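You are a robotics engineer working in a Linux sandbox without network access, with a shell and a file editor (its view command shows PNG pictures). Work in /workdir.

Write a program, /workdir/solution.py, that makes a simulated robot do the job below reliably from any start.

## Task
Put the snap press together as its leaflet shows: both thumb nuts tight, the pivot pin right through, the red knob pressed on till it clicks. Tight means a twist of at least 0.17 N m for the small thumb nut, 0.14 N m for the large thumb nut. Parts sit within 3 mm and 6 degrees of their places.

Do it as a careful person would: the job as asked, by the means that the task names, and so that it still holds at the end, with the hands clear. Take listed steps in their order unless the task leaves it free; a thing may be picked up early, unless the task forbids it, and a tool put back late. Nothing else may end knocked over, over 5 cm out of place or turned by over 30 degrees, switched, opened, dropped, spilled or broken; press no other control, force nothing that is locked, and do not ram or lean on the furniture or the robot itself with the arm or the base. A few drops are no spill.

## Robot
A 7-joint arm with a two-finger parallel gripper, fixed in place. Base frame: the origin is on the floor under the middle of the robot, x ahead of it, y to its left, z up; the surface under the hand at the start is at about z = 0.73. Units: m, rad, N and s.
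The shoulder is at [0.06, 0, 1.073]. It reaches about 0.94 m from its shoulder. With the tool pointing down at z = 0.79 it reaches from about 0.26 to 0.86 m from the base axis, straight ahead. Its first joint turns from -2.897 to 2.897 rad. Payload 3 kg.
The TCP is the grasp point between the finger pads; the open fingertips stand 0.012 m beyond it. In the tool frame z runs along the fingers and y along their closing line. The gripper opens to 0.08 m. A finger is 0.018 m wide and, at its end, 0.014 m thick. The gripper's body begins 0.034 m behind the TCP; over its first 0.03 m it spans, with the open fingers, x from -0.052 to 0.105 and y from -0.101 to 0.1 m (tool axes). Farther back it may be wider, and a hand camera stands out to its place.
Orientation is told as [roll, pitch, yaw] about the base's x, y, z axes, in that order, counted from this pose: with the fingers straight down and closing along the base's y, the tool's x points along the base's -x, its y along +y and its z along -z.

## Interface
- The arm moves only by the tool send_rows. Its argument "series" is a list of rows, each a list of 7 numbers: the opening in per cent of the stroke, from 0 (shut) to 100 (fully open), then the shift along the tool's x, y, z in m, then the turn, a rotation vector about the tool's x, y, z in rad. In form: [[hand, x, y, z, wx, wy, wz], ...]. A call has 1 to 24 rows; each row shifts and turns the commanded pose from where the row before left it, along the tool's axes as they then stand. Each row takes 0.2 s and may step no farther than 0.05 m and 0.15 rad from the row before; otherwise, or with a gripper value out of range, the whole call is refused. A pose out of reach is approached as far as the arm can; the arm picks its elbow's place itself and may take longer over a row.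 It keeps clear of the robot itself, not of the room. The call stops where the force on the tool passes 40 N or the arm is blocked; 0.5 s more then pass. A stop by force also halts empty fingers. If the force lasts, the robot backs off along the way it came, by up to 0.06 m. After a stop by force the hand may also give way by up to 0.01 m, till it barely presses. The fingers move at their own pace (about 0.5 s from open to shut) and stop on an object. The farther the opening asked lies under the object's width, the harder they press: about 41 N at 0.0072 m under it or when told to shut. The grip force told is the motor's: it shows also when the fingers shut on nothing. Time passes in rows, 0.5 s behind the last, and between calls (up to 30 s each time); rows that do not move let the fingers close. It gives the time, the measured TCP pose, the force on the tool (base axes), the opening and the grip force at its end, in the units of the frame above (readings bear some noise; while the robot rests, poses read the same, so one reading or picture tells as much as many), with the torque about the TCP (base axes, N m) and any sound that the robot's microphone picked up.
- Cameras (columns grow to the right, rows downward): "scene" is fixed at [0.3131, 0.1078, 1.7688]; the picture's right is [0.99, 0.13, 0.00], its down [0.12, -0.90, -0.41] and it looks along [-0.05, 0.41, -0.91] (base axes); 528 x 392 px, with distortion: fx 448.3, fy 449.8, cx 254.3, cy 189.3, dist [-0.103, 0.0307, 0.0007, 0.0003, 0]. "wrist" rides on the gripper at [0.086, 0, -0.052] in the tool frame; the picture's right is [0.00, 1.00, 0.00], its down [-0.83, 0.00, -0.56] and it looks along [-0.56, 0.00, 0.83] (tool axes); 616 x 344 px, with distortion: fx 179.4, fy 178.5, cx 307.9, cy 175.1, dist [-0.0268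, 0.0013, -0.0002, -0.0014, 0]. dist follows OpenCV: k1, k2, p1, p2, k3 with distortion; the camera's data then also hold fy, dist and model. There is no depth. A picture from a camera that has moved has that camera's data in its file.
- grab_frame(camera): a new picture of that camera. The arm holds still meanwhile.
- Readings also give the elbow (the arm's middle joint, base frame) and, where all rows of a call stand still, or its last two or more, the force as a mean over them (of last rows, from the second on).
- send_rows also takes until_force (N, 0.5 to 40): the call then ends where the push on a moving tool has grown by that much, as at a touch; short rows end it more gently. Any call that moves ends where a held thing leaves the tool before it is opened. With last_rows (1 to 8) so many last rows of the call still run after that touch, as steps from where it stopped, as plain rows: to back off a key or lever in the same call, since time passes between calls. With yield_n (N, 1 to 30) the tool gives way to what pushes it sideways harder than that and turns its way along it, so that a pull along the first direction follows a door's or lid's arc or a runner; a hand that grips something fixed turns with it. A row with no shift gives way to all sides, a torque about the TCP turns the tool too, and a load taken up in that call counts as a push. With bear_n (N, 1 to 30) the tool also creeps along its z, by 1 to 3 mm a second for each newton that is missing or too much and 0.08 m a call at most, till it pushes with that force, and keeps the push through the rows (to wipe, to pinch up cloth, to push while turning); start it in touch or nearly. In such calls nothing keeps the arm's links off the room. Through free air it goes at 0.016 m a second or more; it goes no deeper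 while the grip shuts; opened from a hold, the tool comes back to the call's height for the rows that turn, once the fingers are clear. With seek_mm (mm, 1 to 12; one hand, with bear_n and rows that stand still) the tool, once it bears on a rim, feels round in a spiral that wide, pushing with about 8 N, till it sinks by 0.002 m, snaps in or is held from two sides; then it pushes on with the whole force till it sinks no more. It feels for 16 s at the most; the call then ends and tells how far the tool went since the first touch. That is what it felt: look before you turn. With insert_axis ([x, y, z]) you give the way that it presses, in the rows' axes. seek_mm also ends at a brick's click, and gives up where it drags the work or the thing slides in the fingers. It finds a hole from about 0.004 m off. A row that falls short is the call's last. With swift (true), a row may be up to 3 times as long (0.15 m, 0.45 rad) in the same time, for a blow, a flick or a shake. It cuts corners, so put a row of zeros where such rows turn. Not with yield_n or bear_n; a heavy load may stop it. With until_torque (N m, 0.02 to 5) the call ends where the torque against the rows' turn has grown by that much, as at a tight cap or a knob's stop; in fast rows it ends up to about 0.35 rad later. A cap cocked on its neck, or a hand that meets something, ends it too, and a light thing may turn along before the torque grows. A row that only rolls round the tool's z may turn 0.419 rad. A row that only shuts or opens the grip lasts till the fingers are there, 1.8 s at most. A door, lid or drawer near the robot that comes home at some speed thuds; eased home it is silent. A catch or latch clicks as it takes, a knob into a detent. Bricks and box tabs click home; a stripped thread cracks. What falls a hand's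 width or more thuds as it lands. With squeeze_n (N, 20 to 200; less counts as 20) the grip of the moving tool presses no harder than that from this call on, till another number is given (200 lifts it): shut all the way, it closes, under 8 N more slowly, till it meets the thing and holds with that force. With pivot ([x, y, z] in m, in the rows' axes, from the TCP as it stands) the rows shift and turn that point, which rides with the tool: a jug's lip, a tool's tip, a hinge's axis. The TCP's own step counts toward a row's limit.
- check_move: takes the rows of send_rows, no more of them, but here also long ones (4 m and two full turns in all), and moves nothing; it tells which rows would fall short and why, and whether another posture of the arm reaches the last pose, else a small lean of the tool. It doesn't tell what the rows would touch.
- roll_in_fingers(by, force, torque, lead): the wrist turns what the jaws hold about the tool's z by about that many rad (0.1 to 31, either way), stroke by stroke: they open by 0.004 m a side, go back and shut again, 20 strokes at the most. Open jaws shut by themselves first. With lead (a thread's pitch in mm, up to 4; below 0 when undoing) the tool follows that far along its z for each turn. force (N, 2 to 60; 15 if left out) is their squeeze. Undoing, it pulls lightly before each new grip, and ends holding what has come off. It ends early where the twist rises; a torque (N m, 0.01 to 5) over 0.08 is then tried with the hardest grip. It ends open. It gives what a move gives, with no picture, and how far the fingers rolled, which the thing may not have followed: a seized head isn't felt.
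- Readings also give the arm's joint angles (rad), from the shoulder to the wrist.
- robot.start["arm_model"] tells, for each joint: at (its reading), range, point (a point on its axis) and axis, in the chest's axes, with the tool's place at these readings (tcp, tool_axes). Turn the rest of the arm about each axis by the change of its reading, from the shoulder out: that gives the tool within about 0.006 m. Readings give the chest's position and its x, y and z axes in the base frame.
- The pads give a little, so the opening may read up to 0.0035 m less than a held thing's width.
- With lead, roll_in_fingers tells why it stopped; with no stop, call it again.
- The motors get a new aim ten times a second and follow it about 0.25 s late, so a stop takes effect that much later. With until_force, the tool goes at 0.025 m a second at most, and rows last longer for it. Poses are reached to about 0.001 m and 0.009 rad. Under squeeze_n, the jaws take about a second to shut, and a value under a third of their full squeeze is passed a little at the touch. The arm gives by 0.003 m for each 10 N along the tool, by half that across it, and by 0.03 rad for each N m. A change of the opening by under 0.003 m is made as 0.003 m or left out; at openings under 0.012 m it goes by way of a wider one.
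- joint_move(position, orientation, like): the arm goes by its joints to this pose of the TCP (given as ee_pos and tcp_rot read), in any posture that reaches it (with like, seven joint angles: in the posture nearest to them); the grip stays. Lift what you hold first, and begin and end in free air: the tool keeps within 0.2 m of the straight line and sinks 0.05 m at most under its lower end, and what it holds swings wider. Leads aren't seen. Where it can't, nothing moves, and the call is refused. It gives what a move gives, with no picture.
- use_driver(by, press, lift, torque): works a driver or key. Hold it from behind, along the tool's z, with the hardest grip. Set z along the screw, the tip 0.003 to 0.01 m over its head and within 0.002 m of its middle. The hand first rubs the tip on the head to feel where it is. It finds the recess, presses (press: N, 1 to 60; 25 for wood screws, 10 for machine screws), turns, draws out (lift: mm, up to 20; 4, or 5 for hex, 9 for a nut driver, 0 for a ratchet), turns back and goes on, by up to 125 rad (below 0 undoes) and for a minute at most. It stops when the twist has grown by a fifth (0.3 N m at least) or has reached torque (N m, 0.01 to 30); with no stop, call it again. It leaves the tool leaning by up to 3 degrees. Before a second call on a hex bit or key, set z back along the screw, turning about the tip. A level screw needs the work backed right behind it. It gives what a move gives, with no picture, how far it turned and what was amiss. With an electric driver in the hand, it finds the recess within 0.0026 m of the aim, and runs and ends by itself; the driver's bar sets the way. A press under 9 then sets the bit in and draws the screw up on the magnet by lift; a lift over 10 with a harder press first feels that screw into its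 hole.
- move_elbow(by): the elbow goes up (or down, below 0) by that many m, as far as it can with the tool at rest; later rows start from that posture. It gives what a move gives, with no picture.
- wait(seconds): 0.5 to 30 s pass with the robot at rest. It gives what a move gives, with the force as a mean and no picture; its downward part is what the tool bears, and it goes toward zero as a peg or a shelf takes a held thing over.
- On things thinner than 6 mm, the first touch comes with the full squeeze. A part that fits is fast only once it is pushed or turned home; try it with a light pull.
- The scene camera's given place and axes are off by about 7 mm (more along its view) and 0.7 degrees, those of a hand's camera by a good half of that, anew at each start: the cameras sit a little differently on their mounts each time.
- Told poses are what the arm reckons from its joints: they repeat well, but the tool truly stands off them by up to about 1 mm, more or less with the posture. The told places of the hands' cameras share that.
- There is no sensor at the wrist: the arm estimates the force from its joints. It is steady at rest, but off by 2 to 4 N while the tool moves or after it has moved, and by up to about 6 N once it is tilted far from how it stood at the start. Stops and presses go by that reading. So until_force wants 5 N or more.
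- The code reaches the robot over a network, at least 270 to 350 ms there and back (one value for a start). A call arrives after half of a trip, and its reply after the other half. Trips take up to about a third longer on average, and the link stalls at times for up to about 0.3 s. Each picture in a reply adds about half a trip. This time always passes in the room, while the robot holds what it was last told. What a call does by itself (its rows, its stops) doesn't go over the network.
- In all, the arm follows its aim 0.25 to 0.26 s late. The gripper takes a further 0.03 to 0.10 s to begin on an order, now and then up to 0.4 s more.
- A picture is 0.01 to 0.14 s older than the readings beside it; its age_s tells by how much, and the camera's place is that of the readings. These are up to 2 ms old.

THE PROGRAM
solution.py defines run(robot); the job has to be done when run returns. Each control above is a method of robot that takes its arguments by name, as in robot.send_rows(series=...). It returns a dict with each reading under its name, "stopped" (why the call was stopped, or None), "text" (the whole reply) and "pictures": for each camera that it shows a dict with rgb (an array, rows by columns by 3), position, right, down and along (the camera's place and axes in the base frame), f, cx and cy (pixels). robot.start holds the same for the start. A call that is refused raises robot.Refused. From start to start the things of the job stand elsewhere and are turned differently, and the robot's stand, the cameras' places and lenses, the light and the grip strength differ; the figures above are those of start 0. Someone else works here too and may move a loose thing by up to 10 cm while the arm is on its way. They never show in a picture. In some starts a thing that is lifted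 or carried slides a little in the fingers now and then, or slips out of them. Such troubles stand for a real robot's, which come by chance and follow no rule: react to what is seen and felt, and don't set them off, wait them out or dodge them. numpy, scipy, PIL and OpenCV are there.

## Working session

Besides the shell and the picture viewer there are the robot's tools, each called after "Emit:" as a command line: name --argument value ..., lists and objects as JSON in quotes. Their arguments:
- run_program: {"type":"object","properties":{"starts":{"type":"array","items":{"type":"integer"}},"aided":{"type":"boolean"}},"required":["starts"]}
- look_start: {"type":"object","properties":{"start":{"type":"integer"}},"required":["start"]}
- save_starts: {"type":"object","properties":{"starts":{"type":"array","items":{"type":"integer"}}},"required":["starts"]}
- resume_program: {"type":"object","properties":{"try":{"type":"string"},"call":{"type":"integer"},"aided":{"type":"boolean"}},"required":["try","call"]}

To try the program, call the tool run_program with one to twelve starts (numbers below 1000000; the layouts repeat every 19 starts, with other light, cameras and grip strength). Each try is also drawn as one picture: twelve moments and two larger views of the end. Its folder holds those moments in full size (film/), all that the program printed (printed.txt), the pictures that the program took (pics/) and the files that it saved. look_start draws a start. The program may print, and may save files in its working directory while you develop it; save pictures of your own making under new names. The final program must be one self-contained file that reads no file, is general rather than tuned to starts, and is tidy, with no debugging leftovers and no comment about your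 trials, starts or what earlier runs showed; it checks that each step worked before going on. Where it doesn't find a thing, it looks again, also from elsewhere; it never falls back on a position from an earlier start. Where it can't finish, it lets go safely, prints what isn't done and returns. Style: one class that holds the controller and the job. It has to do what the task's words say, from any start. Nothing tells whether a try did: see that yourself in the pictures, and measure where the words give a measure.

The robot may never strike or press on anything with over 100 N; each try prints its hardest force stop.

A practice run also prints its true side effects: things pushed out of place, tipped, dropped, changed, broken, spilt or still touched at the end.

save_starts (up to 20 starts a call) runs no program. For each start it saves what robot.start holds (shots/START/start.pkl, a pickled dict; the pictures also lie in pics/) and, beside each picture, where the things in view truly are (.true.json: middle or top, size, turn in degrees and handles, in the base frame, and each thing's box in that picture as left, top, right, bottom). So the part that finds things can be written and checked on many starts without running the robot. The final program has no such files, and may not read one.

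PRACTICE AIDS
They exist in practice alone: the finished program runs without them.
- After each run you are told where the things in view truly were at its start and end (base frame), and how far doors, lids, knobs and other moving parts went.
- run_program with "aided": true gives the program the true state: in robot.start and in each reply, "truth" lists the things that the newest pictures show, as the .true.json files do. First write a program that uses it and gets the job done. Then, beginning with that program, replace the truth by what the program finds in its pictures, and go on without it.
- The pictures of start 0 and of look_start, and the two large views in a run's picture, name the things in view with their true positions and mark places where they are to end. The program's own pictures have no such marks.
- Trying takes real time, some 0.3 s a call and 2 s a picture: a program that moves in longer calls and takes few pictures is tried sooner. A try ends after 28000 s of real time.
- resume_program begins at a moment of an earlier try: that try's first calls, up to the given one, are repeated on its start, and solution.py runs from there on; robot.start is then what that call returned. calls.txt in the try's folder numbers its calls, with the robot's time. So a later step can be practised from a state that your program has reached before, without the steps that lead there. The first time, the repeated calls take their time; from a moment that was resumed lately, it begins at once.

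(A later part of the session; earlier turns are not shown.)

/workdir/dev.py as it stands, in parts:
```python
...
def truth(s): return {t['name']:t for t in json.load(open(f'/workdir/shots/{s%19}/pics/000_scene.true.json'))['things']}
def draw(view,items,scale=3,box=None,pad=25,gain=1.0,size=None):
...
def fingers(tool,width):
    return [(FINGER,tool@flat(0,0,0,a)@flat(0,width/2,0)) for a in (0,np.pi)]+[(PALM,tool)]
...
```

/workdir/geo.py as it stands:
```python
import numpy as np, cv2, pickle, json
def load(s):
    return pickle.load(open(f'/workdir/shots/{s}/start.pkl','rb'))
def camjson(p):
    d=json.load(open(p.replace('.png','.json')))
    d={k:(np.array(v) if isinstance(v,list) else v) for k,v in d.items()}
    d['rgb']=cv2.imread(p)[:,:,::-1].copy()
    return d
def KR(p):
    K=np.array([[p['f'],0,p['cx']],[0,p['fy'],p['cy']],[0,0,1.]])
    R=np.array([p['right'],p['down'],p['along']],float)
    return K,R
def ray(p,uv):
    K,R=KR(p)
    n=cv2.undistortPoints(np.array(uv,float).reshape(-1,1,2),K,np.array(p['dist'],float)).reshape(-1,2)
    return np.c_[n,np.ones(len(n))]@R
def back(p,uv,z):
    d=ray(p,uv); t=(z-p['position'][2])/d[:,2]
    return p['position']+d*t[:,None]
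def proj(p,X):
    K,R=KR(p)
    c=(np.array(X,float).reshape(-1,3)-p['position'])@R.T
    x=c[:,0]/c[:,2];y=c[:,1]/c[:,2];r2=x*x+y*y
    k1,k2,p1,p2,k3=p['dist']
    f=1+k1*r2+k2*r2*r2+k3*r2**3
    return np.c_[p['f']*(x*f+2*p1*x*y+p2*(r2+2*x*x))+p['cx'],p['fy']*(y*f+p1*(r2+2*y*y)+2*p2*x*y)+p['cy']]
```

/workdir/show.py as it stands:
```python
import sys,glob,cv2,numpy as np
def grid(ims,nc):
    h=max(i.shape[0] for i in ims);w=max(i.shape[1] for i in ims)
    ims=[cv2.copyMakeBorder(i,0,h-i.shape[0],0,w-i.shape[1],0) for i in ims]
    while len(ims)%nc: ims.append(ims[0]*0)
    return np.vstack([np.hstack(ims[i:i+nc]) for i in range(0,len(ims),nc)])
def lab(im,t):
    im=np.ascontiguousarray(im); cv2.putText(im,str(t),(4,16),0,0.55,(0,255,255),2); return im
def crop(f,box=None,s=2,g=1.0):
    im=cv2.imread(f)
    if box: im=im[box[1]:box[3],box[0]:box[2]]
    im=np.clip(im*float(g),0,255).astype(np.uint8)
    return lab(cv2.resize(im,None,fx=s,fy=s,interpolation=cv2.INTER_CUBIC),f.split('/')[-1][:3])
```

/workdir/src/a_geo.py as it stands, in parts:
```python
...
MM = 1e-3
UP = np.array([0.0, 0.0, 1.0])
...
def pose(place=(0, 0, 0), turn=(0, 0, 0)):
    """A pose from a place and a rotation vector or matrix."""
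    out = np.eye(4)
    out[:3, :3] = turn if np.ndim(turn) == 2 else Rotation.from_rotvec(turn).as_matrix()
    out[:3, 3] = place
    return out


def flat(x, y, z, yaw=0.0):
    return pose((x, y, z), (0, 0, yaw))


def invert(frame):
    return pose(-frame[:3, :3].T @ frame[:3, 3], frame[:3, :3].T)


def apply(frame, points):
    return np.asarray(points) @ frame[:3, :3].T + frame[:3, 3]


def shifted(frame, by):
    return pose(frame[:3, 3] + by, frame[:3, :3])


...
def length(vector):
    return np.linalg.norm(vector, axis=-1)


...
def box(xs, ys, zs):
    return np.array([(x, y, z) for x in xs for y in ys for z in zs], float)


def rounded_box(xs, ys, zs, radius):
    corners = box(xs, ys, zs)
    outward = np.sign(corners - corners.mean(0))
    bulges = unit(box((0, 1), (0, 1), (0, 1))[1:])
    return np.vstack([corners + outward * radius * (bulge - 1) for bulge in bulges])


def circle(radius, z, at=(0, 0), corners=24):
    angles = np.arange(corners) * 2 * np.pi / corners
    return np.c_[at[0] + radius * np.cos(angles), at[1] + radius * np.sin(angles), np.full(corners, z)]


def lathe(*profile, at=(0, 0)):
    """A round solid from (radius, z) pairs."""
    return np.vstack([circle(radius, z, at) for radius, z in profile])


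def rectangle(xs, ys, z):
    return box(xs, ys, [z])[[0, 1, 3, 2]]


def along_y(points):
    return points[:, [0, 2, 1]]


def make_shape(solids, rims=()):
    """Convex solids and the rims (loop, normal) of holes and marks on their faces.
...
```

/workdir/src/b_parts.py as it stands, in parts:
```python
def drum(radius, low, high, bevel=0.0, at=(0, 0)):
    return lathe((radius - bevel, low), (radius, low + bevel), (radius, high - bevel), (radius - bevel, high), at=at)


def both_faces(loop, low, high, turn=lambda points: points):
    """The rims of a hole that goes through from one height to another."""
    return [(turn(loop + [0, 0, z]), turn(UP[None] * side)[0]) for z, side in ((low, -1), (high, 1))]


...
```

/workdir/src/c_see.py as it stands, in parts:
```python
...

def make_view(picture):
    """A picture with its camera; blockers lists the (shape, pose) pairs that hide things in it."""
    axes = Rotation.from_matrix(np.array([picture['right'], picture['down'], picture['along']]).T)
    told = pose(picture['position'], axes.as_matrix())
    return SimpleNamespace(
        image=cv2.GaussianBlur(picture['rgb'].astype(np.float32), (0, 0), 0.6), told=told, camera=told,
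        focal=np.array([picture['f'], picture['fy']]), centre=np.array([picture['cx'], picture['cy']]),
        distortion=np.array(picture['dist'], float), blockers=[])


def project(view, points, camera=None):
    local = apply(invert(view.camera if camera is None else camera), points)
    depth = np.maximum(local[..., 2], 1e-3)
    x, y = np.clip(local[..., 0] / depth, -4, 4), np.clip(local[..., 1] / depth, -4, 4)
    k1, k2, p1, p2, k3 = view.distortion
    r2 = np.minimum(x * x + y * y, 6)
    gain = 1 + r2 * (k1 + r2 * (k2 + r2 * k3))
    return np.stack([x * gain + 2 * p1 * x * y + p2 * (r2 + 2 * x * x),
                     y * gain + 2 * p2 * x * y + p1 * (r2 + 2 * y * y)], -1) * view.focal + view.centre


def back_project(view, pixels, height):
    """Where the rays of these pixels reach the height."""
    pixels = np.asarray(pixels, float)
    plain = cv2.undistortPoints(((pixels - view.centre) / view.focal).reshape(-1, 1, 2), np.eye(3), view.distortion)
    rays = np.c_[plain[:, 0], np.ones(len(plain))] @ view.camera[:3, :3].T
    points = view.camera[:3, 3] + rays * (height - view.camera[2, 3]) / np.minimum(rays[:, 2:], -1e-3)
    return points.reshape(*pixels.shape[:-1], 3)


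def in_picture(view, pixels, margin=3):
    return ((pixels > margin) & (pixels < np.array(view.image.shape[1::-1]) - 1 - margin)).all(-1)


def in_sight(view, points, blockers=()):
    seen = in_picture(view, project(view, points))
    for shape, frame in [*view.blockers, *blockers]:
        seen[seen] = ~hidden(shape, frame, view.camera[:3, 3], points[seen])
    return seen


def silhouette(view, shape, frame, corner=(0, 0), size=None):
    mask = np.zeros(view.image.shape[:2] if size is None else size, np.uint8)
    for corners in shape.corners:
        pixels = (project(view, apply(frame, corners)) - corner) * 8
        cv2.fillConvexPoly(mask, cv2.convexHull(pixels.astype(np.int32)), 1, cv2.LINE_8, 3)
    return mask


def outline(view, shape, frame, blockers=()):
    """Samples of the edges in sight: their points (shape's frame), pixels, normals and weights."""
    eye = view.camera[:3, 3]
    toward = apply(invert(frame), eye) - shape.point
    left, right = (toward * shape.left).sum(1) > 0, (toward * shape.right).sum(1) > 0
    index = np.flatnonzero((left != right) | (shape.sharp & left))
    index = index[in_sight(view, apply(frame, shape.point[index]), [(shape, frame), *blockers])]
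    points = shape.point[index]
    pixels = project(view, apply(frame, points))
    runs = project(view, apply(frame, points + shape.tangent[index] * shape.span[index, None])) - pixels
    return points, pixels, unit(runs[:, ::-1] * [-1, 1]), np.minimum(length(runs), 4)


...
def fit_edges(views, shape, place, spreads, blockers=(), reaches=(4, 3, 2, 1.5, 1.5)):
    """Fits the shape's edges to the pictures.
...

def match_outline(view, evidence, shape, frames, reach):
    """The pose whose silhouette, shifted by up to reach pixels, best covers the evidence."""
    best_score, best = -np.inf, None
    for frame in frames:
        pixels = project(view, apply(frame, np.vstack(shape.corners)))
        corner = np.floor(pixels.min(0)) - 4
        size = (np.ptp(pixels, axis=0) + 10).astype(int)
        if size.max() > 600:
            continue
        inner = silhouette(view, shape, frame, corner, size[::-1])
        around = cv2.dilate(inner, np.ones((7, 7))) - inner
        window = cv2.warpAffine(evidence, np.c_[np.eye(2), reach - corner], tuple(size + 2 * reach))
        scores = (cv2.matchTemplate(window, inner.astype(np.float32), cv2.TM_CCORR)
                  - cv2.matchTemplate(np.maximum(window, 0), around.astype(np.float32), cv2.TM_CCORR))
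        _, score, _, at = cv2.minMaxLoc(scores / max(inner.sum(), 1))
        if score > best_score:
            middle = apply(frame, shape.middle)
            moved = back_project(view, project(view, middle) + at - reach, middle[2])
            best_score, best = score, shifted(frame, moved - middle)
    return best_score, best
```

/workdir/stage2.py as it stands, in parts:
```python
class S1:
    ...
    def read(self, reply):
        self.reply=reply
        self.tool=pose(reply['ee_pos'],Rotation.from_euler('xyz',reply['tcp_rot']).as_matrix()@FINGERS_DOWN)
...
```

View /workdir/v/a.png

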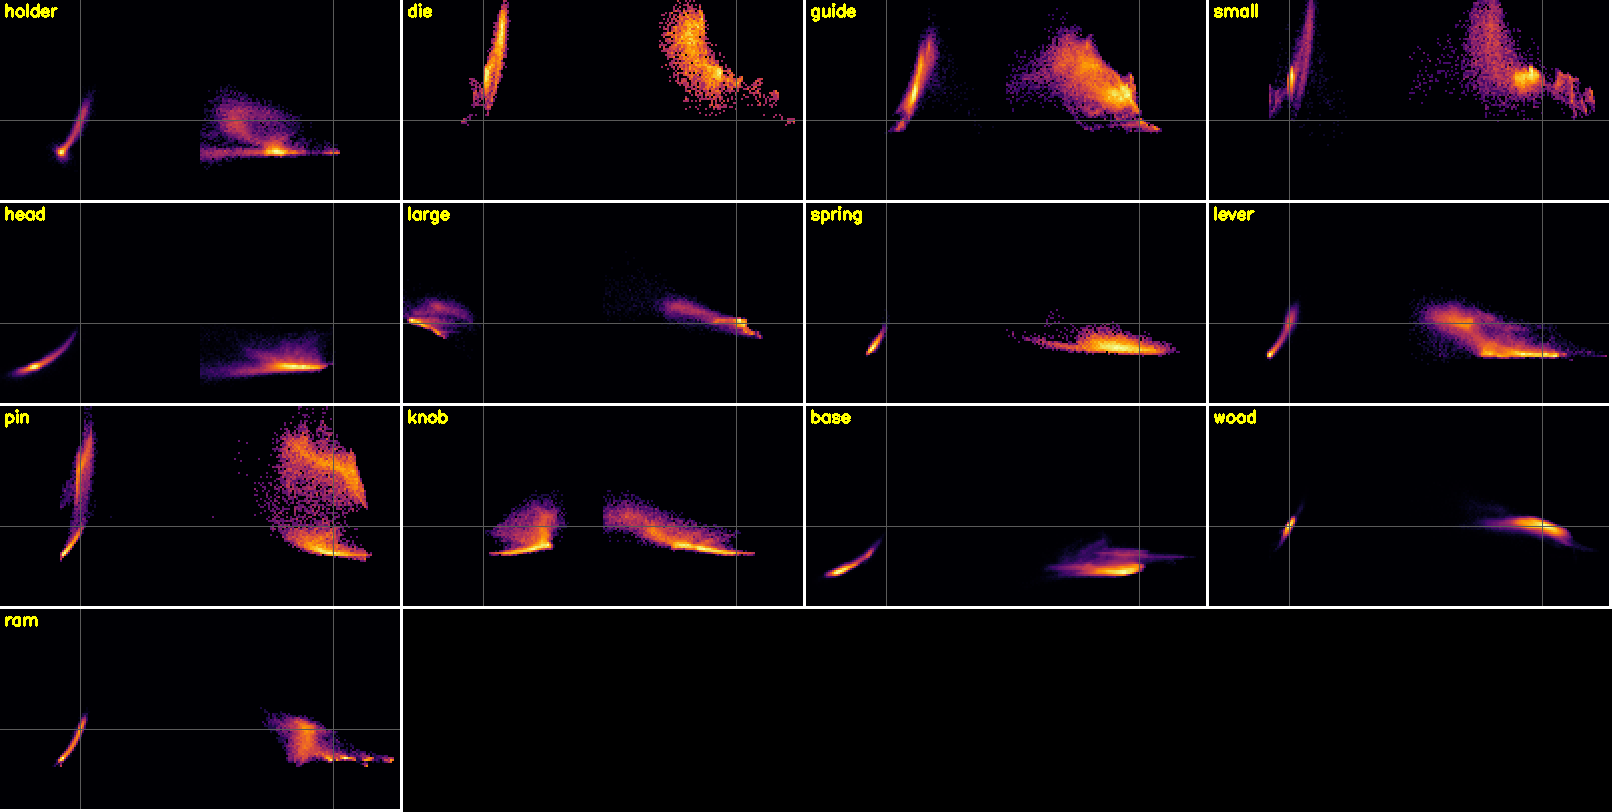

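```bash
cd /workdir && python - <<'EOF'
s=open('src/c_see.py').read()
s=s[:s.index('def make_view')]+'''def make_view(picture):
    """A picture with its camera; blockers lists the (shape, pose) pairs that hide things in it."""
    axes = Rotation.from_matrix(np.array([picture['right'], picture['down'], picture['along']]).T)
    image = cv2.GaussianBlur(picture['rgb'].astype(np.float32), (0, 0), 0.6)
    logs = np.log(image + 6)
    tints = np.dstack([logs[..., 0] - logs[..., 1], logs[..., 1] - logs[..., 2], logs[..., 1]])
    wood = (abs(tints[..., 0] - 0.35) < 0.2) & (abs(tints[..., 1] - 0.52) < 0.27)
    return SimpleNamespace(
        image=image, tints=tints - np.median(tints[wood if wood.any() else ~wood], 0), blockers=[],
        camera=pose(picture['position'], axes.as_matrix()), distortion=np.array(picture['dist'], float),
        focal=np.array([picture['f'], picture['fy']]), centre=np.array([picture['cx'], picture['cy']]))


def evidence(view, colour):
    """For each pixel, from -1 to 1, how well it shows the colour; tints count from the bench's wood."""
    red, yellow, light = view.tints.transpose(2, 0, 1)
    plain = np.minimum(0.22 - abs(red + 0.1), 0.25 - yellow) / 0.05
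    grey = (-0.17 - yellow) / 0.08
    tests = {
        'blue': lambda: [(-0.33 - red) / 0.08, (-0.33 - yellow) / 0.1],
        'green': lambda: [(-0.3 - red) / 0.1, (yellow + 0.3) / 0.08],
        'red': lambda: [(red - 0.6 * yellow - 0.42) / 0.1, (red - 0.12) / 0.08],
        'orange': lambda: [(red - 0.28 * yellow - 0.12) / 0.05, (0.45 - red + 0.6 * yellow) / 0.1],
        'brass': lambda: [(yellow - 0.22) / 0.1, (0.1 - red + 0.28 * yellow) / 0.05],
        'black': lambda: [plain, np.maximum((-0.75 - light) / 0.2, np.minimum(grey, 0.2 - light))],
        'steel': lambda: [plain, (light + 1) / 0.2, np.maximum(grey, np.minimum((-0.3 - light) / 0.2, 0))],
        'wood': lambda: [(0.13 - abs(red)) / 0.04, (0.22 - abs(yellow)) / 0.06, (light + 1.1) / 0.2]}
    return np.clip(np.minimum.reduce(tests[colour]()), -1, 1)


'''+s[s.index('def project'):]
a=s.index('def silhouette');b=s.index('def outline')
s=s[:a]+'''def paint(size, solids):
    """A mask of convex solids, each given by the pixels of its corners."""
    mask = np.zeros(size, np.uint8)
    for pixels in solids:
        cv2.fillConvexPoly(mask, cv2.convexHull((pixels * 8).astype(np.int32)), 1, cv2.LINE_8, 3)
    return mask


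def silhouette(view, things):
    return paint(view.image.shape[:2], [project(view, apply(frame, corners)) for shape, frame in things
                                        for corners in shape.corners])


def sample(view, image, points):
    return cv2.remap(image, project(view, points).astype(np.float32), None, cv2.INTER_LINEAR)


def level_grid(centre, half, step):
    offsets = np.arange(-half, half + 1) * step
    return centre + np.dstack([*np.meshgrid(offsets, offsets), np.zeros((len(offsets),) * 2)])


'''+s[b:]
s=s[:s.index('def match_outline')]+'''def fit_pose(views, part, frame, spreads, blockers=(), reaches=(3, 2, 1.5, 1.5), axes=np.eye(3)):
    """The pose near frame that fits best; spreads are for shifts along the axes and turns about them."""
    cameras, middle = [view.camera for view in views], apply(frame, part.shape.middle)

    def place(values):
        return pose(middle + axes @ values[:3], axes @ values[3:]) @ shifted(frame, -middle), cameras

    values, support = fit_edges(views, part.shape, place, spreads, blockers, reaches)
    return place(values)[0], support


def clues(view, colour, known):
    """The evidence of a colour, less what the hand and the known (part, pose) pairs account for."""
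    out = evidence(view, colour)
    alike = silhouette(view, view.blockers + [(part.shape, frame) for part, frame in known if colour in part.colours])
    covered = silhouette(view, [(part.shape, frame) for part, frame in known]) > 0
    out[covered] = np.maximum(out[covered], 0)
    out[cv2.dilate(alike, np.ones((3, 3))) > 0] = 0
    return out


def colour_fit(views, maps, shape, frame):
    """How much of the silhouette shows the colour, less how much of its border does."""
    inside, border, areas = 0.0, 0.0, np.full(2, 20.0)
    for view, clue in zip(views, maps):
        inner = silhouette(view, [(shape, frame)])
        around = cv2.dilate(inner, np.ones((9, 9))) > cv2.dilate(inner, np.ones((3, 3)))
        inside += clue[inner > 0].sum()
        border += np.maximum(clue[around], 0).sum()
        areas += abs(clue[inner > 0]).sum(), around.sum()
    return inside / areas[0] - border / areas[1]


def colour_spots(views, maps, centre, span, heights, apart):
    """The places near the centre where most views agree on the colour, best first."""
    spots = []
    for height in heights:
        grid = level_grid(centre + height * UP, int(span / 0.003), 0.003)
        votes = np.array([sample(view, clue, grid) for view, clue in zip(views, maps)])
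        level = cv2.GaussianBlur(votes.sum(0) / (abs(votes).sum(0) + 1), (0, 0), apart / 0.015)
        peaks = (level > -0.2) & (level == cv2.dilate(level, np.ones((7, 7)))) & (votes.max(0) > 0.3)
        spots += zip(level[peaks] - 0.5 * length(grid[peaks] - centre) / span * 0.2, grid[peaks])
    kept = []
    for _, spot in sorted(spots, key=lambda entry: -entry[0]):
        if all(length((spot - other)[:2]) > apart for other in kept):
            kept.append(spot)
    return kept


def match_outline(views, maps, shape, frames, reach):
    """Shifts each of the poses, which share their middle, to where it best covers the clues.

    Returns the best pose and the share of the clues' area that it wins.
    """
    step = max(shape.radius / 22, MM)
    half, slack = int(1.5 * shape.radius / step) + 3, int(reach / step)
    middle = apply(frames[0], shape.middle)
    patches = [sample(view, clue, level_grid(middle, half + slack, step)) for view, clue in zip(views, maps)]
    best = -np.inf, None
    for frame in frames:
        scores = 0
        for view, patch in zip(views, patches):
            eye = view.camera[:3, 3] - middle
            rays = [apply(frame, corners) - middle - eye for corners in shape.corners]
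            mask = paint((2 * half + 1,) * 2, [(eye[:2] - ray[:, :2] * eye[2] / ray[:, 2:]) / step + half for ray in rays])
            scores = scores + cv2.matchTemplate(patch, mask.astype(np.float32), cv2.TM_CCORR)
        _, score, _, at = cv2.minMaxLoc(scores)
        if score > best[0]:
            best = score, shifted(frame, np.append(np.array(at) - slack, 0) * step)
    return best[1], best[0] / (sum(np.maximum(patch, 0).sum() for patch in patches) + 1)


def resting(part, rest, spot, yaw):
    """The part's pose in one of its rests, with its middle over the spot on the ground."""
    frame = flat(0, 0, 0, yaw) @ rest
    lowest = apply(frame, np.vstack(part.shape.corners))[:, 2].min()
    return shifted(frame, spot - np.append(apply(frame, part.shape.middle)[:2], lowest))


def search(views, part, known, centre, span, ground):
    """The likeliest pose of the part within span of the centre and its merit; ground(spot) is the height below."""
    maps = [clues(view, part.colours[0], known) for view in views]
    blockers = [(other.shape, frame) for other, frame in known]
    shape, found = part.shape, [(-np.inf, None)]
    for spot in colour_spots(views, maps, centre, span, part.heights, min(shape.radius, 0.04))[:5]:
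        nearest = sorted(range(len(views)), key=lambda i: length(views[i].camera[:3, 3] - spot)
                         + (not in_sight(views[i], spot[None], blockers)[0]))[:4]
        near, near_maps = [views[i] for i in nearest], [maps[i] for i in nearest]
        for number, rest in enumerate(part.rests):
            yaws = [0.0] if part.round and abs(rest[2, 2]) > 0.99 else np.arange(0, 2 * np.pi, 0.15)
            frames = [resting(part, rest, np.append(spot[:2], ground(spot)), yaw) for yaw in yaws]
            frame = match_outline(near, near_maps, shape, frames, shape.radius)[0]
            middle = apply(frame, shape.middle)
            frames = [flat(*middle, yaw) @ shifted(frame, -middle) for yaw in np.linspace(-0.1, 0.1, min(len(yaws), 7))]
            frame = match_outline(near, near_maps, shape, frames, shape.radius / 4)[0]
            if colour_fit(near, near_maps, shape, frame) > -0.2:
                frame, support = fit_pose(near, part, frame, (0.01, 0.01, MM, 0.005, 0.005, 0.1), blockers)
                merit = support + colour_fit(near, near_maps, shape, frame)
                found.append((merit - 0.05 * (number > 0) - 0.2 * length(spot - centre), frame))
    return sorted(found, key=lambda entry: -entry[0])
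'''
open('src/c_see.py','w').write(s)
s=open('src/b_parts.py').read()
s=s[:s.index('BASE = ')]+'''def make_part(name, colours, solids, rims=(), downs=((0, 0, -1),), heights=(12,), round=False, **more):
    """A thing with its drawing; downs are the directions, in its own frame, on which it can rest."""
    rests = [pose(turn=Rotation.align_vectors([-UP], [down])[0].as_matrix()) for down in downs]
    return SimpleNamespace(name=name, colours=colours.split(), shape=make_shape(solids, rims), rests=rests,
                           heights=np.array(heights) * MM, round=round, **more)


ROUND_RESTS = (0, 0, -1), (1, 0, 0), (0, 0, 1)
BASE = make_part(
    'base', 'blue steel',
    [rounded_box((-150, 50), (-50, 80), (-2, 14), 3), rounded_box((-140.3, -47.1), (-20, 20), (5, 80), 3),
     np.vstack([box((-126, -104), (-11, 11), (70, 104.7)), box((-123.2, -106.8), (-8.2, 8.2), [107.5])]),
     lathe((4, 95), (4, 123.3), (2, 125.3), at=(-115, 0)), drum(23.7, 10, 18.4),
     lathe((3, 10), (3, 39.5), (1, 41.5), at=(0, 56))],
    [(circle(19.1, 18.4), UP), (along_y(rectangle((-123.8, -63.3), (38, 60.5), -20)), (0, -1, 0))])
LEAFLET = make_part('leaflet', 'blue green red orange brass black steel',
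                    [np.vstack([box((-283, 137), (146, 339), [0]), box((-283, 137), [292], [262])])])
FINGER = make_shape([box((-9, 9), (0, 15), (-6, 12)),
                     np.vstack([box((-9, 9), (7, 15), [-5]), box((-11, 11), (10, 27), (-25, -40))])])

HOLDER = make_part(
    'die holder', 'black', [drum(18, 0, 18)], [(circle(7.4, 18), UP)], ROUND_RESTS, round=True)
DIE = make_part(
    'lower die', 'brass', [drum(7, 0, 22, 1)], (), ROUND_RESTS[:2], round=True)
GUIDE = make_part(
    'hem guide', 'orange', [box((-26, 26), (-25.7, -18.3), (0, 25.7)), box((-15, 15), (-20, 16), (0, 12))],
    both_faces(circle(3.5, 0), 0, 12), [(0, 0, -1), (0, -1, 0), (0, 0.371, 0.929)])
SMALL_NUT = make_part(
    'small thumb nut', 'brass', [drum(12.4, 3, 18), drum(8, 0, 4)], both_faces(circle(3.2, 0), 0, 18),
    ROUND_RESTS, round=True)
HEAD = make_part(
    'press head', 'blue',
    [box((-140, 20), (-18, 18), (0, 28)), box((-76, -47), (-18, -7.6), (20, 88)), box((-76, -47), (7.6, 18), (20, 88))],
    both_faces(circle(6.25, 0), 0, 28) + both_faces(rectangle((-126.2, -103.8), (-11.2, 11.2), 0), 0, 28)
    + both_faces(circle(4.3, 0, (-60, 76)), -18, 18, along_y), [(0, 0, -1), (0, 1, 0), (0, -1, 0)], (20,))
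LARGE_NUT = make_part(
    'large thumb nut', 'green', [drum(16.8, 3, 18), drum(10, 0, 4)], both_faces(circle(4, 0), 0, 18),
    ROUND_RESTS, round=True)
SPRING = make_part(
    'return spring', 'steel', [drum(9.2, 0, 25.8, 0.6)], (), ROUND_RESTS[:2], round=True)
RAM = make_part(
    'press ram', 'steel', [lathe((5, 0), (6, 1), (6, 74)), drum(11, 72, 84)], (),
    [(0, 0, -1), (0.9975, 0, -0.07), (0, 0, 1)], (12, 30, 80, 94), round=True)
LEVER = make_part(
    'press lever', 'black steel',
    [np.vstack([along_y(drum(10, -7, 7, at=(0, 10))), box([75], (-7, 7), [0]), box([88], (-7, 7), (13, 20))]),
     box((80, 160), (-7, 7), (13, 20)), drum(4, 15, 30.5, at=(148, 0))],
    both_faces(circle(4.25, 0, (0, 10)), -7, 7, along_y), [(0, 0, -1), (0, 1, 0), (0, -1, 0)])
PIN = make_part(
    'pivot pin', 'brass steel', [drum(10, -17.5, 0, 1), lathe((3.7, -1), (3.7, 41), (1.5, 44))], (),
    [(1, 0, 0), (0, 0, -1)], (10, 30), round=True)
KNOB = make_part(
    'palm knob', 'red', [drum(12.7, 0, 16), lathe((16.8, 14.6), (16.8, 22.1), (15.8, 24.5), (13.6, 25.5))], (),
    ROUND_RESTS, round=True)
'''
open('src/b_parts.py','w').write(s)
s=open('dev.py').read()
s+='''
PARTS=dict(head=HEAD,guide=GUIDE,large=LARGE_NUT,knob=KNOB,lever=LEVER,holder=HOLDER,pin=PIN,small=SMALL_NUT,die=DIE,spring=SPRING,ram=RAM)
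def load_survey(s,run='008'):
    T,out=pickle.load(open(f'/workdir/runs/{run}_start{s}/survey.pkl','rb'))
    views=[make_view(p) for p,_,_ in out];M=invert(out[0][1])@views[0].camera
    for v,(p,tool,w) in zip(views,out): v.blockers=fingers(tool,w);v.tool=tool
    def place(x): return T@pose(x[:3],x[3:6]),[v.tool@M@pose(x[6:9],x[9:]) for v in views]
    x,sup=fit_edges(views,BASE.shape,place,[.02,.02,.01,.003,.003,.1]+[.004]*3+[.01]*3,reaches=(14,10,8,6,4,3,2,1.5,1.5))
    return place(x)[0],views
'''
open('dev.py','w').write(s)
EOF
cat > t5.py <<'EOF'
exec(open('dev.py').read())
for s in map(int,sys.argv[1:]):
    F,views=load_survey(s);known=[(BASE,F),(LEAFLET,F)];tr=truth(s)
    def ground(p):
        q=apply(invert(F),p);return F[2,3]+.014*(abs(q[0]+.05)<.1 and abs(q[1]-.015)<.065)
    for k,P in PARTS.items():
        t=time.time();r=search(views,P,known,apply(F,(-.05,-.05,0)),.48,ground)
        txt=[]
        for m,f in r[:3]:
            if f is not None: txt.append('%.2f d%.0f t%.0f'%(m,length(apply(f,P.shape.middle)-tr[P.name]['centre'])*1000,np.degrees(np.arccos(f[2,2]))))
        print(s,k,' | '.join(txt),'%.1fs'%(time.time()-t))
        if r[0][1] is not None: known.append((P,r[0][1]))
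EOF
python t5.py 0 3 4 > o1.txt & python t5.py 9 13 17 > o2.txt; wait; paste o1.txt o2.txt | column -t -s $'\t'
```

```text
bash: column: command not found
```

```bash
cd /workdir && cat o1.txt o2.txt
```

```text
0 head 1.62 d2 t0 | 1.39 d1 t0 | 0.70 d38 t90 3.0s
0 guide 1.73 d1 t0 | 1.13 d6 t158 | 0.66 d9 t90 1.4s
0 large 1.71 d1 t0 | 1.40 d2 t180 | 0.88 d8 t90 0.8s
0 knob 1.60 d1 t0 | 1.06 d3 t90 | 1.02 d2 t180 1.5s
0 lever 0.28 d370 t0 | 0.26 d378 t90 | 0.26 d383 t90 6.9s
0 holder 1.68 d1 t0 | 1.63 d1 t180 | 0.83 d815 t0 3.3s
0 pin 0.53 d414 t90 | 0.51 d423 t0 | 0.19 d574 t0 3.2s
0 small 0.89 d92 t0 | 0.75 d92 t180 | 0.45 d91 t90 2.7s
0 die 1.60 d0 t0 | 1.18 d161 t90 | 1.04 d6 t90 2.0s
0 spring 1.61 d2 t0 | 1.19 d5 t90 | 0.97 d279 t0 3.5s
0 ram 0.23 d458 t180 | 0.22 d454 t0 | 0.21 d454 t0 6.0s
3 head 1.28 d1 t0 | 1.27 d1 t0 | 1.19 d2 t0 7.0s
3 guide 1.84 d1 t0 | 1.17 d11 t158 | 0.94 d10 t90 1.3s
3 large 1.66 d1 t0 | 1.33 d2 t180 | 1.07 d5 t90 0.8s
3 knob 1.45 d1 t0 | 0.99 d2 t90 | 0.96 d2 t180 0.8s
3 lever 0.35 d447 t0 | 0.34 d449 t90 | 0.31 d460 t90 6.7s
3 holder 1.74 d1 t0 | 1.71 d1 t180 | 0.85 d634 t0 3.5s
3 pin 0.38 d386 t90 | 0.30 d375 t0 | 0.29 d205 t90 2.0s
3 small 0.84 d98 t180 | 0.79 d98 t0 | 0.49 d98 t90 1.9s
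3 die 1.51 d1 t0 | 0.71 d6 t90 | 0.32 d178 t0 1.2s
3 spring 1.43 d1 t0 | 1.04 d385 t90 | 0.88 d7 t90 4.1s
3 ram 0.57 d558 t86 | 0.45 d545 t180 | 0.45 d536 t0 6.1s
4 head 1.64 d1 t0 | 1.45 d2 t0 | 0.89 d38 t90 4.1s
4 guide 1.72 d1 t0 | 1.16 d7 t158 | 0.79 d13 t90 3.1s
4 large 1.74 d0 t0 | 1.48 d3 t180 | 0.97 d10 t90 0.8s
4 knob 1.64 d0 t0 | 1.20 d3 t180 | 1.19 d3 t90 1.2s
4 lever 1.64 d1 t0 | 0.85 d7 t90 | 0.84 d6 t90 5.6s
4 holder 1.63 d0 t0 | 1.57 d0 t180 | 1.14 d287 t90 4.0s
4 pin 0.81 d273 t90 | 0.72 d264 t0 | 0.70 d500 t0 2.5s
4 small 1.67 d1 t0 | 1.36 d3 t180 | 1.08 d5 t90 1.7s
4 die 0.89 d245 t0 | 0.58 d249 t90 | 0.42 d286 t0 0.7s
4 spring 1.50 d2 t0 | 1.15 d4 t90 | 0.77 d307 t0 1.8s
4 ram 0.43 d562 t86 | 0.40 d572 t180 | 0.39 d564 t0 3.3s
9 head 1.34 d1 t0 | 1.34 d1 t0 | 0.74 d43 t90 3.1s
9 guide 1.84 d1 t0 | 1.27 d7 t158 | 0.68 d13 t90 3.8s
9 large 1.08 d1 t0 | 0.78 d3 t180 | 0.42 d8 t90 0.8s
9 knob 1.60 d1 t0 | 1.06 d2 t180 | 1.05 d4 t90 1.4s
9 lever 1.65 d1 t0 | 1.05 d195 t0 | 1.00 d6 t90 7.0s
9 holder 1.90 d107 t0 | 1.85 d107 t180 | 1.82 d107 t90 3.6s
9 pin 0.53 d347 t90 | 0.40 d350 t0 | 0.27 d21 t0 3.1s
9 small 0.93 d157 t180 | 0.62 d152 t0 | 0.36 d335 t90 2.5s
9 die 1.66 d1 t0 | 0.55 d6 t90 | 0.45 d235 t0 1.3s
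9 spring 1.53 d1 t0 | 1.07 d397 t90 | 0.95 d5 t90 4.6s
9 ram 0.66 d577 t86 | 0.49 d592 t86 | 0.46 d652 t86 9.2s
13 head 1.62 d1 t0 | 1.36 d1 t0 | 0.90 d39 t90 2.8s
13 guide 1.83 d1 t0 | 1.06 d6 t158 | 0.64 d9 t90 2.2s
13 large 1.80 d1 t0 | 1.49 d3 t180 | 0.92 d9 t90 1.3s
13 knob 1.60 d1 t0 | 1.10 d3 t180 | 1.08 d4 t90 1.7s
13 lever 0.75 d337 t90 | 0.74 d338 t0 | 0.70 d335 t0 6.3s
13 holder 0.91 d484 t0 | 0.88 d484 t180 | 0.84 d582 t0 3.5s
13 pin 0.46 d402 t0 | 0.44 d391 t90 | 0.15 d34 t90 3.1s
13 small 0.96 d73 t0 | 0.92 d72 t180 | 0.61 d69 t90 2.4s
13 die 1.63 d1 t0 | 0.72 d144 t0 | 0.72 d150 t90 1.7s
13 spring 1.01 d183 t90 | 0.95 d403 t90 | 0.94 d209 t90 4.2s
13 ram 0.94 d177 t86 | 0.62 d164 t180 | 0.44 d164 t0 5.0s
17 head 1.55 d1 t0 | 1.35 d1 t1 | 0.50 d42 t90 2.7s
17 guide 1.83 d1 t0 | 0.91 d7 t158 | 0.78 d10 t90 1.3s
17 large 1.71 d0 t0 | 1.40 d3 t180 | 0.80 d8 t90 0.8s
17 knob 1.68 d1 t0 | 1.15 d2 t90 | 1.13 d3 t180 1.4s
17 lever 1.60 d1 t0 | 1.01 d9 t90 | 0.99 d7 t90 7.4s
17 holder 1.67 d1 t0 | 1.61 d1 t180 | 0.90 d769 t0 4.2s
17 pin 0.73 d370 t0 | 0.58 d375 t90 | 0.13 d39 t90 2.3s
17 small 1.11 d144 t180 | 1.02 d140 t0 | 0.80 d143 t90 2.3s
17 die 1.72 d1 t0 | 1.09 d7 t90 | 0.48 d515 t0 1.3s
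17 spring 0.93 d202 t90 | 0.86 d198 t0 | 0.47 d234 t90 2.9s
17 ram 0.21 d647 t86 | 0.18 d643 t180 | 0.17 d654 t86 5.5s
```

```bash
cd /workdir && python - <<'EOF'
s=open('src/c_see.py').read()
a=s.index('def paint');b=s.index('def outline')
s=s[:a]+'''def silhouette(view, things):
    mask = np.zeros(view.image.shape[:2], np.uint8)
    for shape, frame in things:
        for corners in shape.corners:
            pixels = project(view, apply(frame, corners))
            cv2.fillConvexPoly(mask, cv2.convexHull((pixels * 8).astype(np.int32)), 1, cv2.LINE_8, 3)
    return mask


def level_grid(centre, half, step):
    offsets = np.arange(-half, half + 1) * step
    return centre + np.dstack([*np.meshgrid(offsets, offsets), np.zeros((len(offsets),) * 2)])


def from_above(views, maps, centre, half, step):
    """What each view's map shows at the points of a level grid."""
    coarse = level_grid(centre, half // 6 + 1, 6 * step)
    zoom = np.c_[np.eye(2) * 6, np.full(2, half - 6 * (half // 6 + 1))]
    return np.array([cv2.remap(image, cv2.warpAffine(project(view, coarse).astype(np.float32), zoom, (2 * half + 1,) * 2),
                               None, cv2.INTER_LINEAR) for view, image in zip(views, maps)])


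'''+s[b:]
s=s[:s.index('def clues')]+'''def clues(view, colours, known):
    """The evidence of these colours, less what the hand and the known (part, pose) pairs account for."""
    covered = silhouette(view, [(part.shape, frame) for part, frame in known]) > 0
    maps = []
    for colour in colours:
        alike = view.blockers + [(part.shape, frame) for part, frame in known if colour in part.colours]
        clue = evidence(view, colour)
        clue[covered] = np.maximum(clue[covered], 0)
        maps.append(np.where(cv2.dilate(silhouette(view, alike), np.ones((3, 3))), 0, clue))
    return maps


def colour_fit(views, maps, part, frame):
    """How much of the silhouette shows the part's colours, less how much of its border does."""
    sums, areas = np.zeros(2), np.full(2, 20.0)
    for view, layers in zip(views, maps):
        whole = silhouette(view, [(part.shape, frame)])
        around = cv2.dilate(whole, np.ones((9, 9))) > cv2.dilate(whole, np.ones((3, 3)))
        shown = np.full(whole.shape, -2.0)
        for corners, coat in zip(part.shape.corners, part.coats):
            inner = silhouette(view, [(SimpleNamespace(corners=[corners]), frame)]) > 0
            shown[inner] = np.maximum(shown[inner], layers[coat][inner])
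        sums += shown[whole > 0].sum(), np.maximum(layers[0][around], 0).sum()
        areas += abs(shown[whole > 0]).sum(), around.sum()
    return (sums / areas) @ [1, -1]


def resting(part, rest, spot, yaw):
    """The part's pose in one of its rests, with its middle over the spot on the ground."""
    frame = flat(0, 0, 0, yaw) @ rest
    lowest = apply(frame, np.vstack(part.shape.corners))[:, 2].min()
    return shifted(frame, spot - np.append(apply(frame, part.shape.middle)[:2], lowest))


def guesses(views, maps, part, rest, centre, span):
    """Poses in this rest on the ground round the centre whose slices agree best with the views' colours."""
    shape = part.shape
    step = np.clip(shape.radius / 15, 0.0025, 0.005)
    half, size = int(span / step), int(shape.radius / step) + 4
    frame = resting(part, rest, np.zeros(3), 0.0)
    top = apply(frame, np.vstack(shape.corners))[:, 2].max()
    layers = []
    for height in top * np.array([0.25, 0.55, 0.93]):
        points = apply(invert(frame), level_grid(height * UP, size, step))
        inside = np.array([(points @ faces[:, :3].T + faces[:, 3]).max(-1) < step / 4 for faces in shape.planes])
        for coat in set(part.coats):
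            inner = inside[np.equal(part.coats, coat)].any(0).astype(np.float32)
            if inner.any():
                votes = from_above(views, [each[coat] for each in maps], centre + height * UP, half + size, step)
                votes = np.minimum(votes, 2 * votes)
                border = cv2.dilate(inner, np.ones((7, 7))) - cv2.dilate(inner, np.ones((3, 3)))
                layers.append((votes.sum(0) / (abs(votes).sum(0) + 0.7), inner, border * inner.sum() / border.sum()))
    yaws = [0.0] if part.round and abs(rest[2, 2]) > 0.99 else np.arange(0, 2 * np.pi, 1.6 * step / shape.radius)
    best, turned = np.full((2, 2 * half + 1, 2 * half + 1), -1.0)
    for yaw in yaws:
        turn = cv2.getRotationMatrix2D((size, size), -np.degrees(yaw), 1)
        scores = sum(cv2.matchTemplate(level, cv2.warpAffine(inner - 0.5 * border, turn, inner.shape), cv2.TM_CCORR)
                     for level, inner, border in layers) / sum(inner.sum() for _, inner, _ in layers)
        turned[scores > best], best = yaw, np.maximum(best, scores)
    peaks = (best == cv2.dilate(best, np.ones((5, 5)))) & (best > 0.15)
    return [(score, resting(part, rest, spot, yaw))
            for score, spot, yaw in zip(best[peaks], level_grid(centre, half, step)[peaks], turned[peaks])]


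def search(views, part, known, areas):
    """The likeliest pose of the part on these (centre, span) areas, and its merit."""
    maps = [clues(view, part.colours, known) for view in views]
    blockers = [(other.shape, frame) for other, frame in known]
    found = [(0.0, None)]
    for number, rest in enumerate(part.rests):
        options = [(score - 0.3 * length(frame[:3, 3] - areas[0][0]), frame) for area in areas
                   for score, frame in guesses(views, maps, part, rest, *area)]
        for g, frame in sorted(options, key=lambda option: -option[0])[:5]:
            middle = apply(frame, part.shape.middle)
            order = np.argsort([length(view.camera[:3, 3] - middle) + (not in_sight(view, middle[None], blockers)[0])
                                for view in views])[:4]
            near = [views[i] for i in order]
            frame, support = fit_pose(near, part, frame, (0.01, 0.01, MM, 0.005, 0.005, 0.1), blockers, (4, 3, 2, 1.5))
            merit = support + colour_fit(near, [maps[i] for i in order], part, frame)
            found.append((merit - 0.05 * (number > 0) - 0.2 * length(middle - areas[0][0]), frame, g, support))
    return sorted(found, key=lambda entry: -entry[0])
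'''
open('src/c_see.py','w').write(s)
s=open('src/b_parts.py').read()
s=s.replace('''downs=((0, 0, -1),), heights=(12,), round=False, **more):''','''downs=((0, 0, -1),), round=False, coats=None, **more):''')
s=s.replace("heights=np.array(heights) * MM, round=round","coats=coats or [0] * len(solids), round=round")
s=s.replace("'base', 'blue steel'","'base', 'blue'").replace(", (20,))",")").replace(", (12, 30, 80, 94), round",", round").replace(", (10, 30), round=True",", round=True, coats=[0, 1]").replace("'press lever', 'black steel'","'press lever', 'black'")
open('src/b_parts.py','w').write(s)
EOF
cat > t5.py <<'EOF'
exec(open('dev.py').read())
for s in map(int,sys.argv[1:]):
    F,views=load_survey(s);known=[(BASE,F),(LEAFLET,F)];tr=truth(s)
    for k,P in PARTS.items():
        areas=[(apply(F,(-.05,-.05,0)),.46)]
        if k=='pin': areas.append((apply(F,(-.05,-.05,.02)),.46))
        if k=='ram': areas.append((apply(F,(-.05,.015,.014)),.1))
        t=time.time();r=search(views,P,known,areas)
        txt=[];last=None
        for m,f,*g in r:
            if f is None: continue
            d=length(apply(f,P.shape.middle)-tr[P.name]['centre'])*1000
            if len(txt)==0 or (len(txt)==1 and abs(d-last)>12): txt.append('%.2f g%.2f s%.2f d%.0f t%.0f'%(m,*g,d,np.degrees(np.arccos(f[2,2]))));last=d
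        print(s,k,' | '.join(txt),'%.1fs'%(time.time()-t))
        if r[0][0]>1.1: known.append((P,r[0][1]))
EOF
python t5.py 0 3 4 > o1.txt & python t5.py 9 13 17 > o2.txt; wait; sort -s -k2,2 o1.txt o2.txt
```

```text
0 die 1.59 g1.00 s0.93 d0 t0 | 1.14 g0.51 s0.47 d232 t90 2.0s
3 die 1.49 g1.05 s0.96 d0 t0 | 1.00 g0.35 s0.50 d213 t0 2.2s
4 die 1.53 g0.97 s0.72 d2 t0 | 0.74 g0.35 s0.21 d252 t0 1.9s
9 die 1.65 g0.97 s0.92 d1 t0 | 0.99 g0.31 s1.00 d147 t90 1.8s
13 die 1.75 g1.10 s0.93 d1 t0 | 0.83 g0.41 s0.20 d190 t0 2.1s
17 die 1.72 g1.09 s0.95 d1 t0 | 1.00 g0.37 s0.42 d349 t0 2.0s
0 guide 1.74 g1.07 s0.83 d1 t0 | 0.50 g0.45 s0.27 d14 t90 3.9s
3 guide 1.84 g0.91 s0.91 d1 t0 | 0.63 g0.50 s0.34 d14 t90 3.6s
4 guide 1.71 g0.91 s0.83 d1 t0 | 0.47 g0.53 s0.31 d17 t90 4.4s
9 guide 1.84 g0.93 s0.91 d1 t0 | 0.46 g0.40 s0.34 d16 t90 4.2s
13 guide 1.83 g0.96 s0.93 d1 t0 | 0.28 g0.42 s0.34 d17 t90 3.7s
17 guide 1.83 g0.98 s0.93 d1 t0 | 0.54 g0.12 s0.84 d196 t0 3.5s
0 head 1.41 g0.94 s0.64 d1 t0 | 0.71 g0.67 s0.41 d38 t90 3.1s
3 head 1.18 g0.95 s0.67 d2 t0 | 0.29 g0.15 s0.29 d525 t90 4.0s
4 head 1.64 g0.97 s0.87 d1 t0 | 0.86 g0.67 s0.48 d42 t90 2.7s
9 head 1.34 g0.92 s0.66 d1 t0 | 0.69 g0.68 s0.34 d40 t90 3.3s
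13 head 1.61 g1.01 s0.87 d1 t0 | 0.81 g0.74 s0.42 d38 t90 3.1s
17 head 1.35 g1.03 s0.69 d1 t1 | 0.51 g0.74 s0.29 d42 t90 3.3s
0 holder 1.68 g0.97 s0.90 d1 t0 | 0.91 g0.49 s0.19 d327 t90 3.0s
3 holder 1.73 g1.08 s0.87 d1 t0 | 1.01 g0.52 s0.30 d137 t90 3.1s
4 holder 1.61 g1.08 s0.91 d0 t0 | 0.91 g0.42 s0.20 d262 t90 3.3s
9 holder 1.79 g0.40 s1.00 d113 t90 | 1.70 g1.20 s0.90 d1 t0 4.0s
13 holder 1.74 g1.03 s0.94 d1 t0 | 0.99 g0.49 s0.50 d171 t90 3.1s
17 holder 1.66 g0.98 s0.95 d1 t0 | 0.84 g0.69 s0.33 d771 t0 2.9s
0 knob 1.61 g1.08 s0.90 d1 t0 | 0.41 g0.16 s0.50 d341 t90 2.7s
3 knob 1.44 g1.01 s0.85 d1 t0 | 0.25 g0.17 s0.35 d496 t90 2.6s
4 knob 1.63 g1.14 s0.85 d0 t0 | 0.74 g0.17 s0.91 d349 t0 2.6s
9 knob 1.61 g1.00 s0.91 d1 t0 | 0.40 g0.11 s0.46 d535 t0 2.5s
13 knob 1.59 g1.06 s0.93 d1 t0 | 0.96 g0.16 s1.00 d416 t0 3.2s
17 knob 1.68 g1.09 s0.90 d1 t0 | 0.75 g0.13 s0.80 d233 t0 3.0s
0 large 1.71 g1.27 s0.84 d1 t0 | 0.23 g0.19 s0.53 d207 t0 2.6s
3 large 1.68 g1.20 s0.90 d1 t0 | 0.44 g0.17 s0.52 d302 t180 2.7s
4 large 1.77 g1.27 s0.90 d0 t0 | 0.91 g0.19 s0.95 d265 t0 2.8s
9 large 1.08 g0.71 s0.86 d1 t0 | 0.16 g0.14 s0.73 d288 t90 2.6s
13 large 1.79 g1.24 s0.94 d1 t0 | 0.40 g0.19 s0.53 d228 t0 2.7s
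17 large 1.71 g1.17 s0.90 d0 t0 | 0.41 g0.16 s0.62 d290 t0 3.0s
0 lever 1.55 g0.92 s0.85 d1 t0 | 0.99 g0.45 s0.37 d708 t90 3.6s
3 lever 1.63 g1.00 s0.88 d1 t0 | 1.21 g0.57 s0.43 d500 t0 3.2s
4 lever 1.64 g0.99 s0.91 d1 t0 | 1.04 g0.43 s0.42 d700 t90 3.7s
9 lever 1.64 g1.10 s0.90 d1 t0 | 1.45 g0.37 s0.54 d138 t0 3.2s
13 lever 1.49 g1.01 s0.86 d1 t0 | 1.06 g0.44 s0.43 d736 t90 4.7s
17 lever 1.60 g0.99 s0.84 d1 t0 | 1.16 g0.43 s0.47 d379 t0 3.7s
0 pin 1.52 g0.89 s0.74 d2 t90 | 1.13 g0.23 s0.26 d386 t0 3.9s
3 pin 1.49 g0.87 s0.72 d2 t90 | 1.22 g0.24 s0.44 d382 t0 3.6s
4 pin 1.59 g0.89 s0.82 d1 t90 | 1.33 g0.23 s0.46 d396 t0 3.9s
9 pin 1.56 g0.87 s0.77 d1 t90 | 1.25 g0.25 s0.38 d415 t0 3.6s
13 pin 1.61 g0.92 s0.82 d1 t90 | 1.21 g0.21 s0.35 d416 t0 3.9s
17 pin 1.58 g0.88 s0.80 d1 t90 | 1.40 g0.19 s0.58 d415 t0 4.3s
0 ram 1.14 g0.51 s0.39 d127 t0 | 1.13 g0.64 s0.37 d292 t86 4.7s
3 ram 1.46 g0.65 s0.83 d1 t0 | 1.32 g0.45 s0.70 d145 t180 3.8s
4 ram 1.77 g0.74 s0.82 d1 t0 | 1.20 g0.47 s0.57 d99 t180 4.2s
9 ram 1.62 g0.71 s0.87 d0 t0 | 1.19 g0.75 s0.51 d115 t86 5.3s
13 ram 1.35 g0.58 s0.92 d1 t0 | 1.31 g0.44 s0.59 d538 t180 4.1s
17 ram 1.59 g0.87 s0.84 d1 t0 | 1.26 g0.50 s0.52 d75 t86 3.9s
0 small 1.74 g1.17 s0.88 d1 t0 | 0.92 g0.56 s0.18 d96 t0 3.7s
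3 small 1.58 g1.03 s0.80 d1 t0 | 0.86 g0.43 s0.33 d98 t180 3.2s
4 small 1.66 g1.13 s0.87 d1 t0 | 0.82 g0.53 s0.21 d200 t0 3.1s
9 small 1.69 g1.14 s0.89 d0 t0 | 0.76 g0.28 s1.00 d198 t180 3.2s
13 small 1.70 g1.03 s0.90 d1 t0 | 0.90 g0.54 s0.25 d71 t180 3.2s
17 small 1.77 g1.21 s0.90 d0 t0 | 1.12 g0.57 s0.38 d144 t180 3.2s
0 spring 1.60 g1.03 s0.76 d2 t0 | 1.47 g0.88 s0.79 d285 t90 3.0s
3 spring 1.45 g0.70 s0.79 d121 t90 | 1.42 g0.76 s0.74 d385 t90 2.2s
4 spring 1.49 g0.93 s0.65 d2 t0 | 1.45 g0.78 s0.77 d54 t90 2.4s
9 spring 1.50 g0.96 s0.62 d1 t0 | 1.33 g0.81 s0.66 d154 t90 2.2s
13 spring 1.61 g0.91 s0.79 d2 t0 | 1.30 g0.90 s0.67 d186 t90 2.9s
17 spring 1.51 g0.90 s0.71 d3 t0 | 1.37 g0.79 s0.73 d88 t90 2.2s
```

```bash
cd /workdir && cat > t6.py <<'EOF'
exec(open('dev.py').read())
F,views=load_survey(0);c=np.array([.481,.715,.748]);t=[]
for v in views:
    p=project(v,c);r=min(60,int(179*.065/length(v.camera[:3,3]-c))+5)
    if in_picture(v,p):
        b=(max(int(p[0])-r,0),max(int(p[1])-r,0),int(p[0])+r,int(p[1])+r);t.append(draw(v,[],box=b,size=330,gain=1.3))
cv2.imwrite('v/a.png',grid(t,5))
EOF
python t6.py
```

```text
(no output)
```

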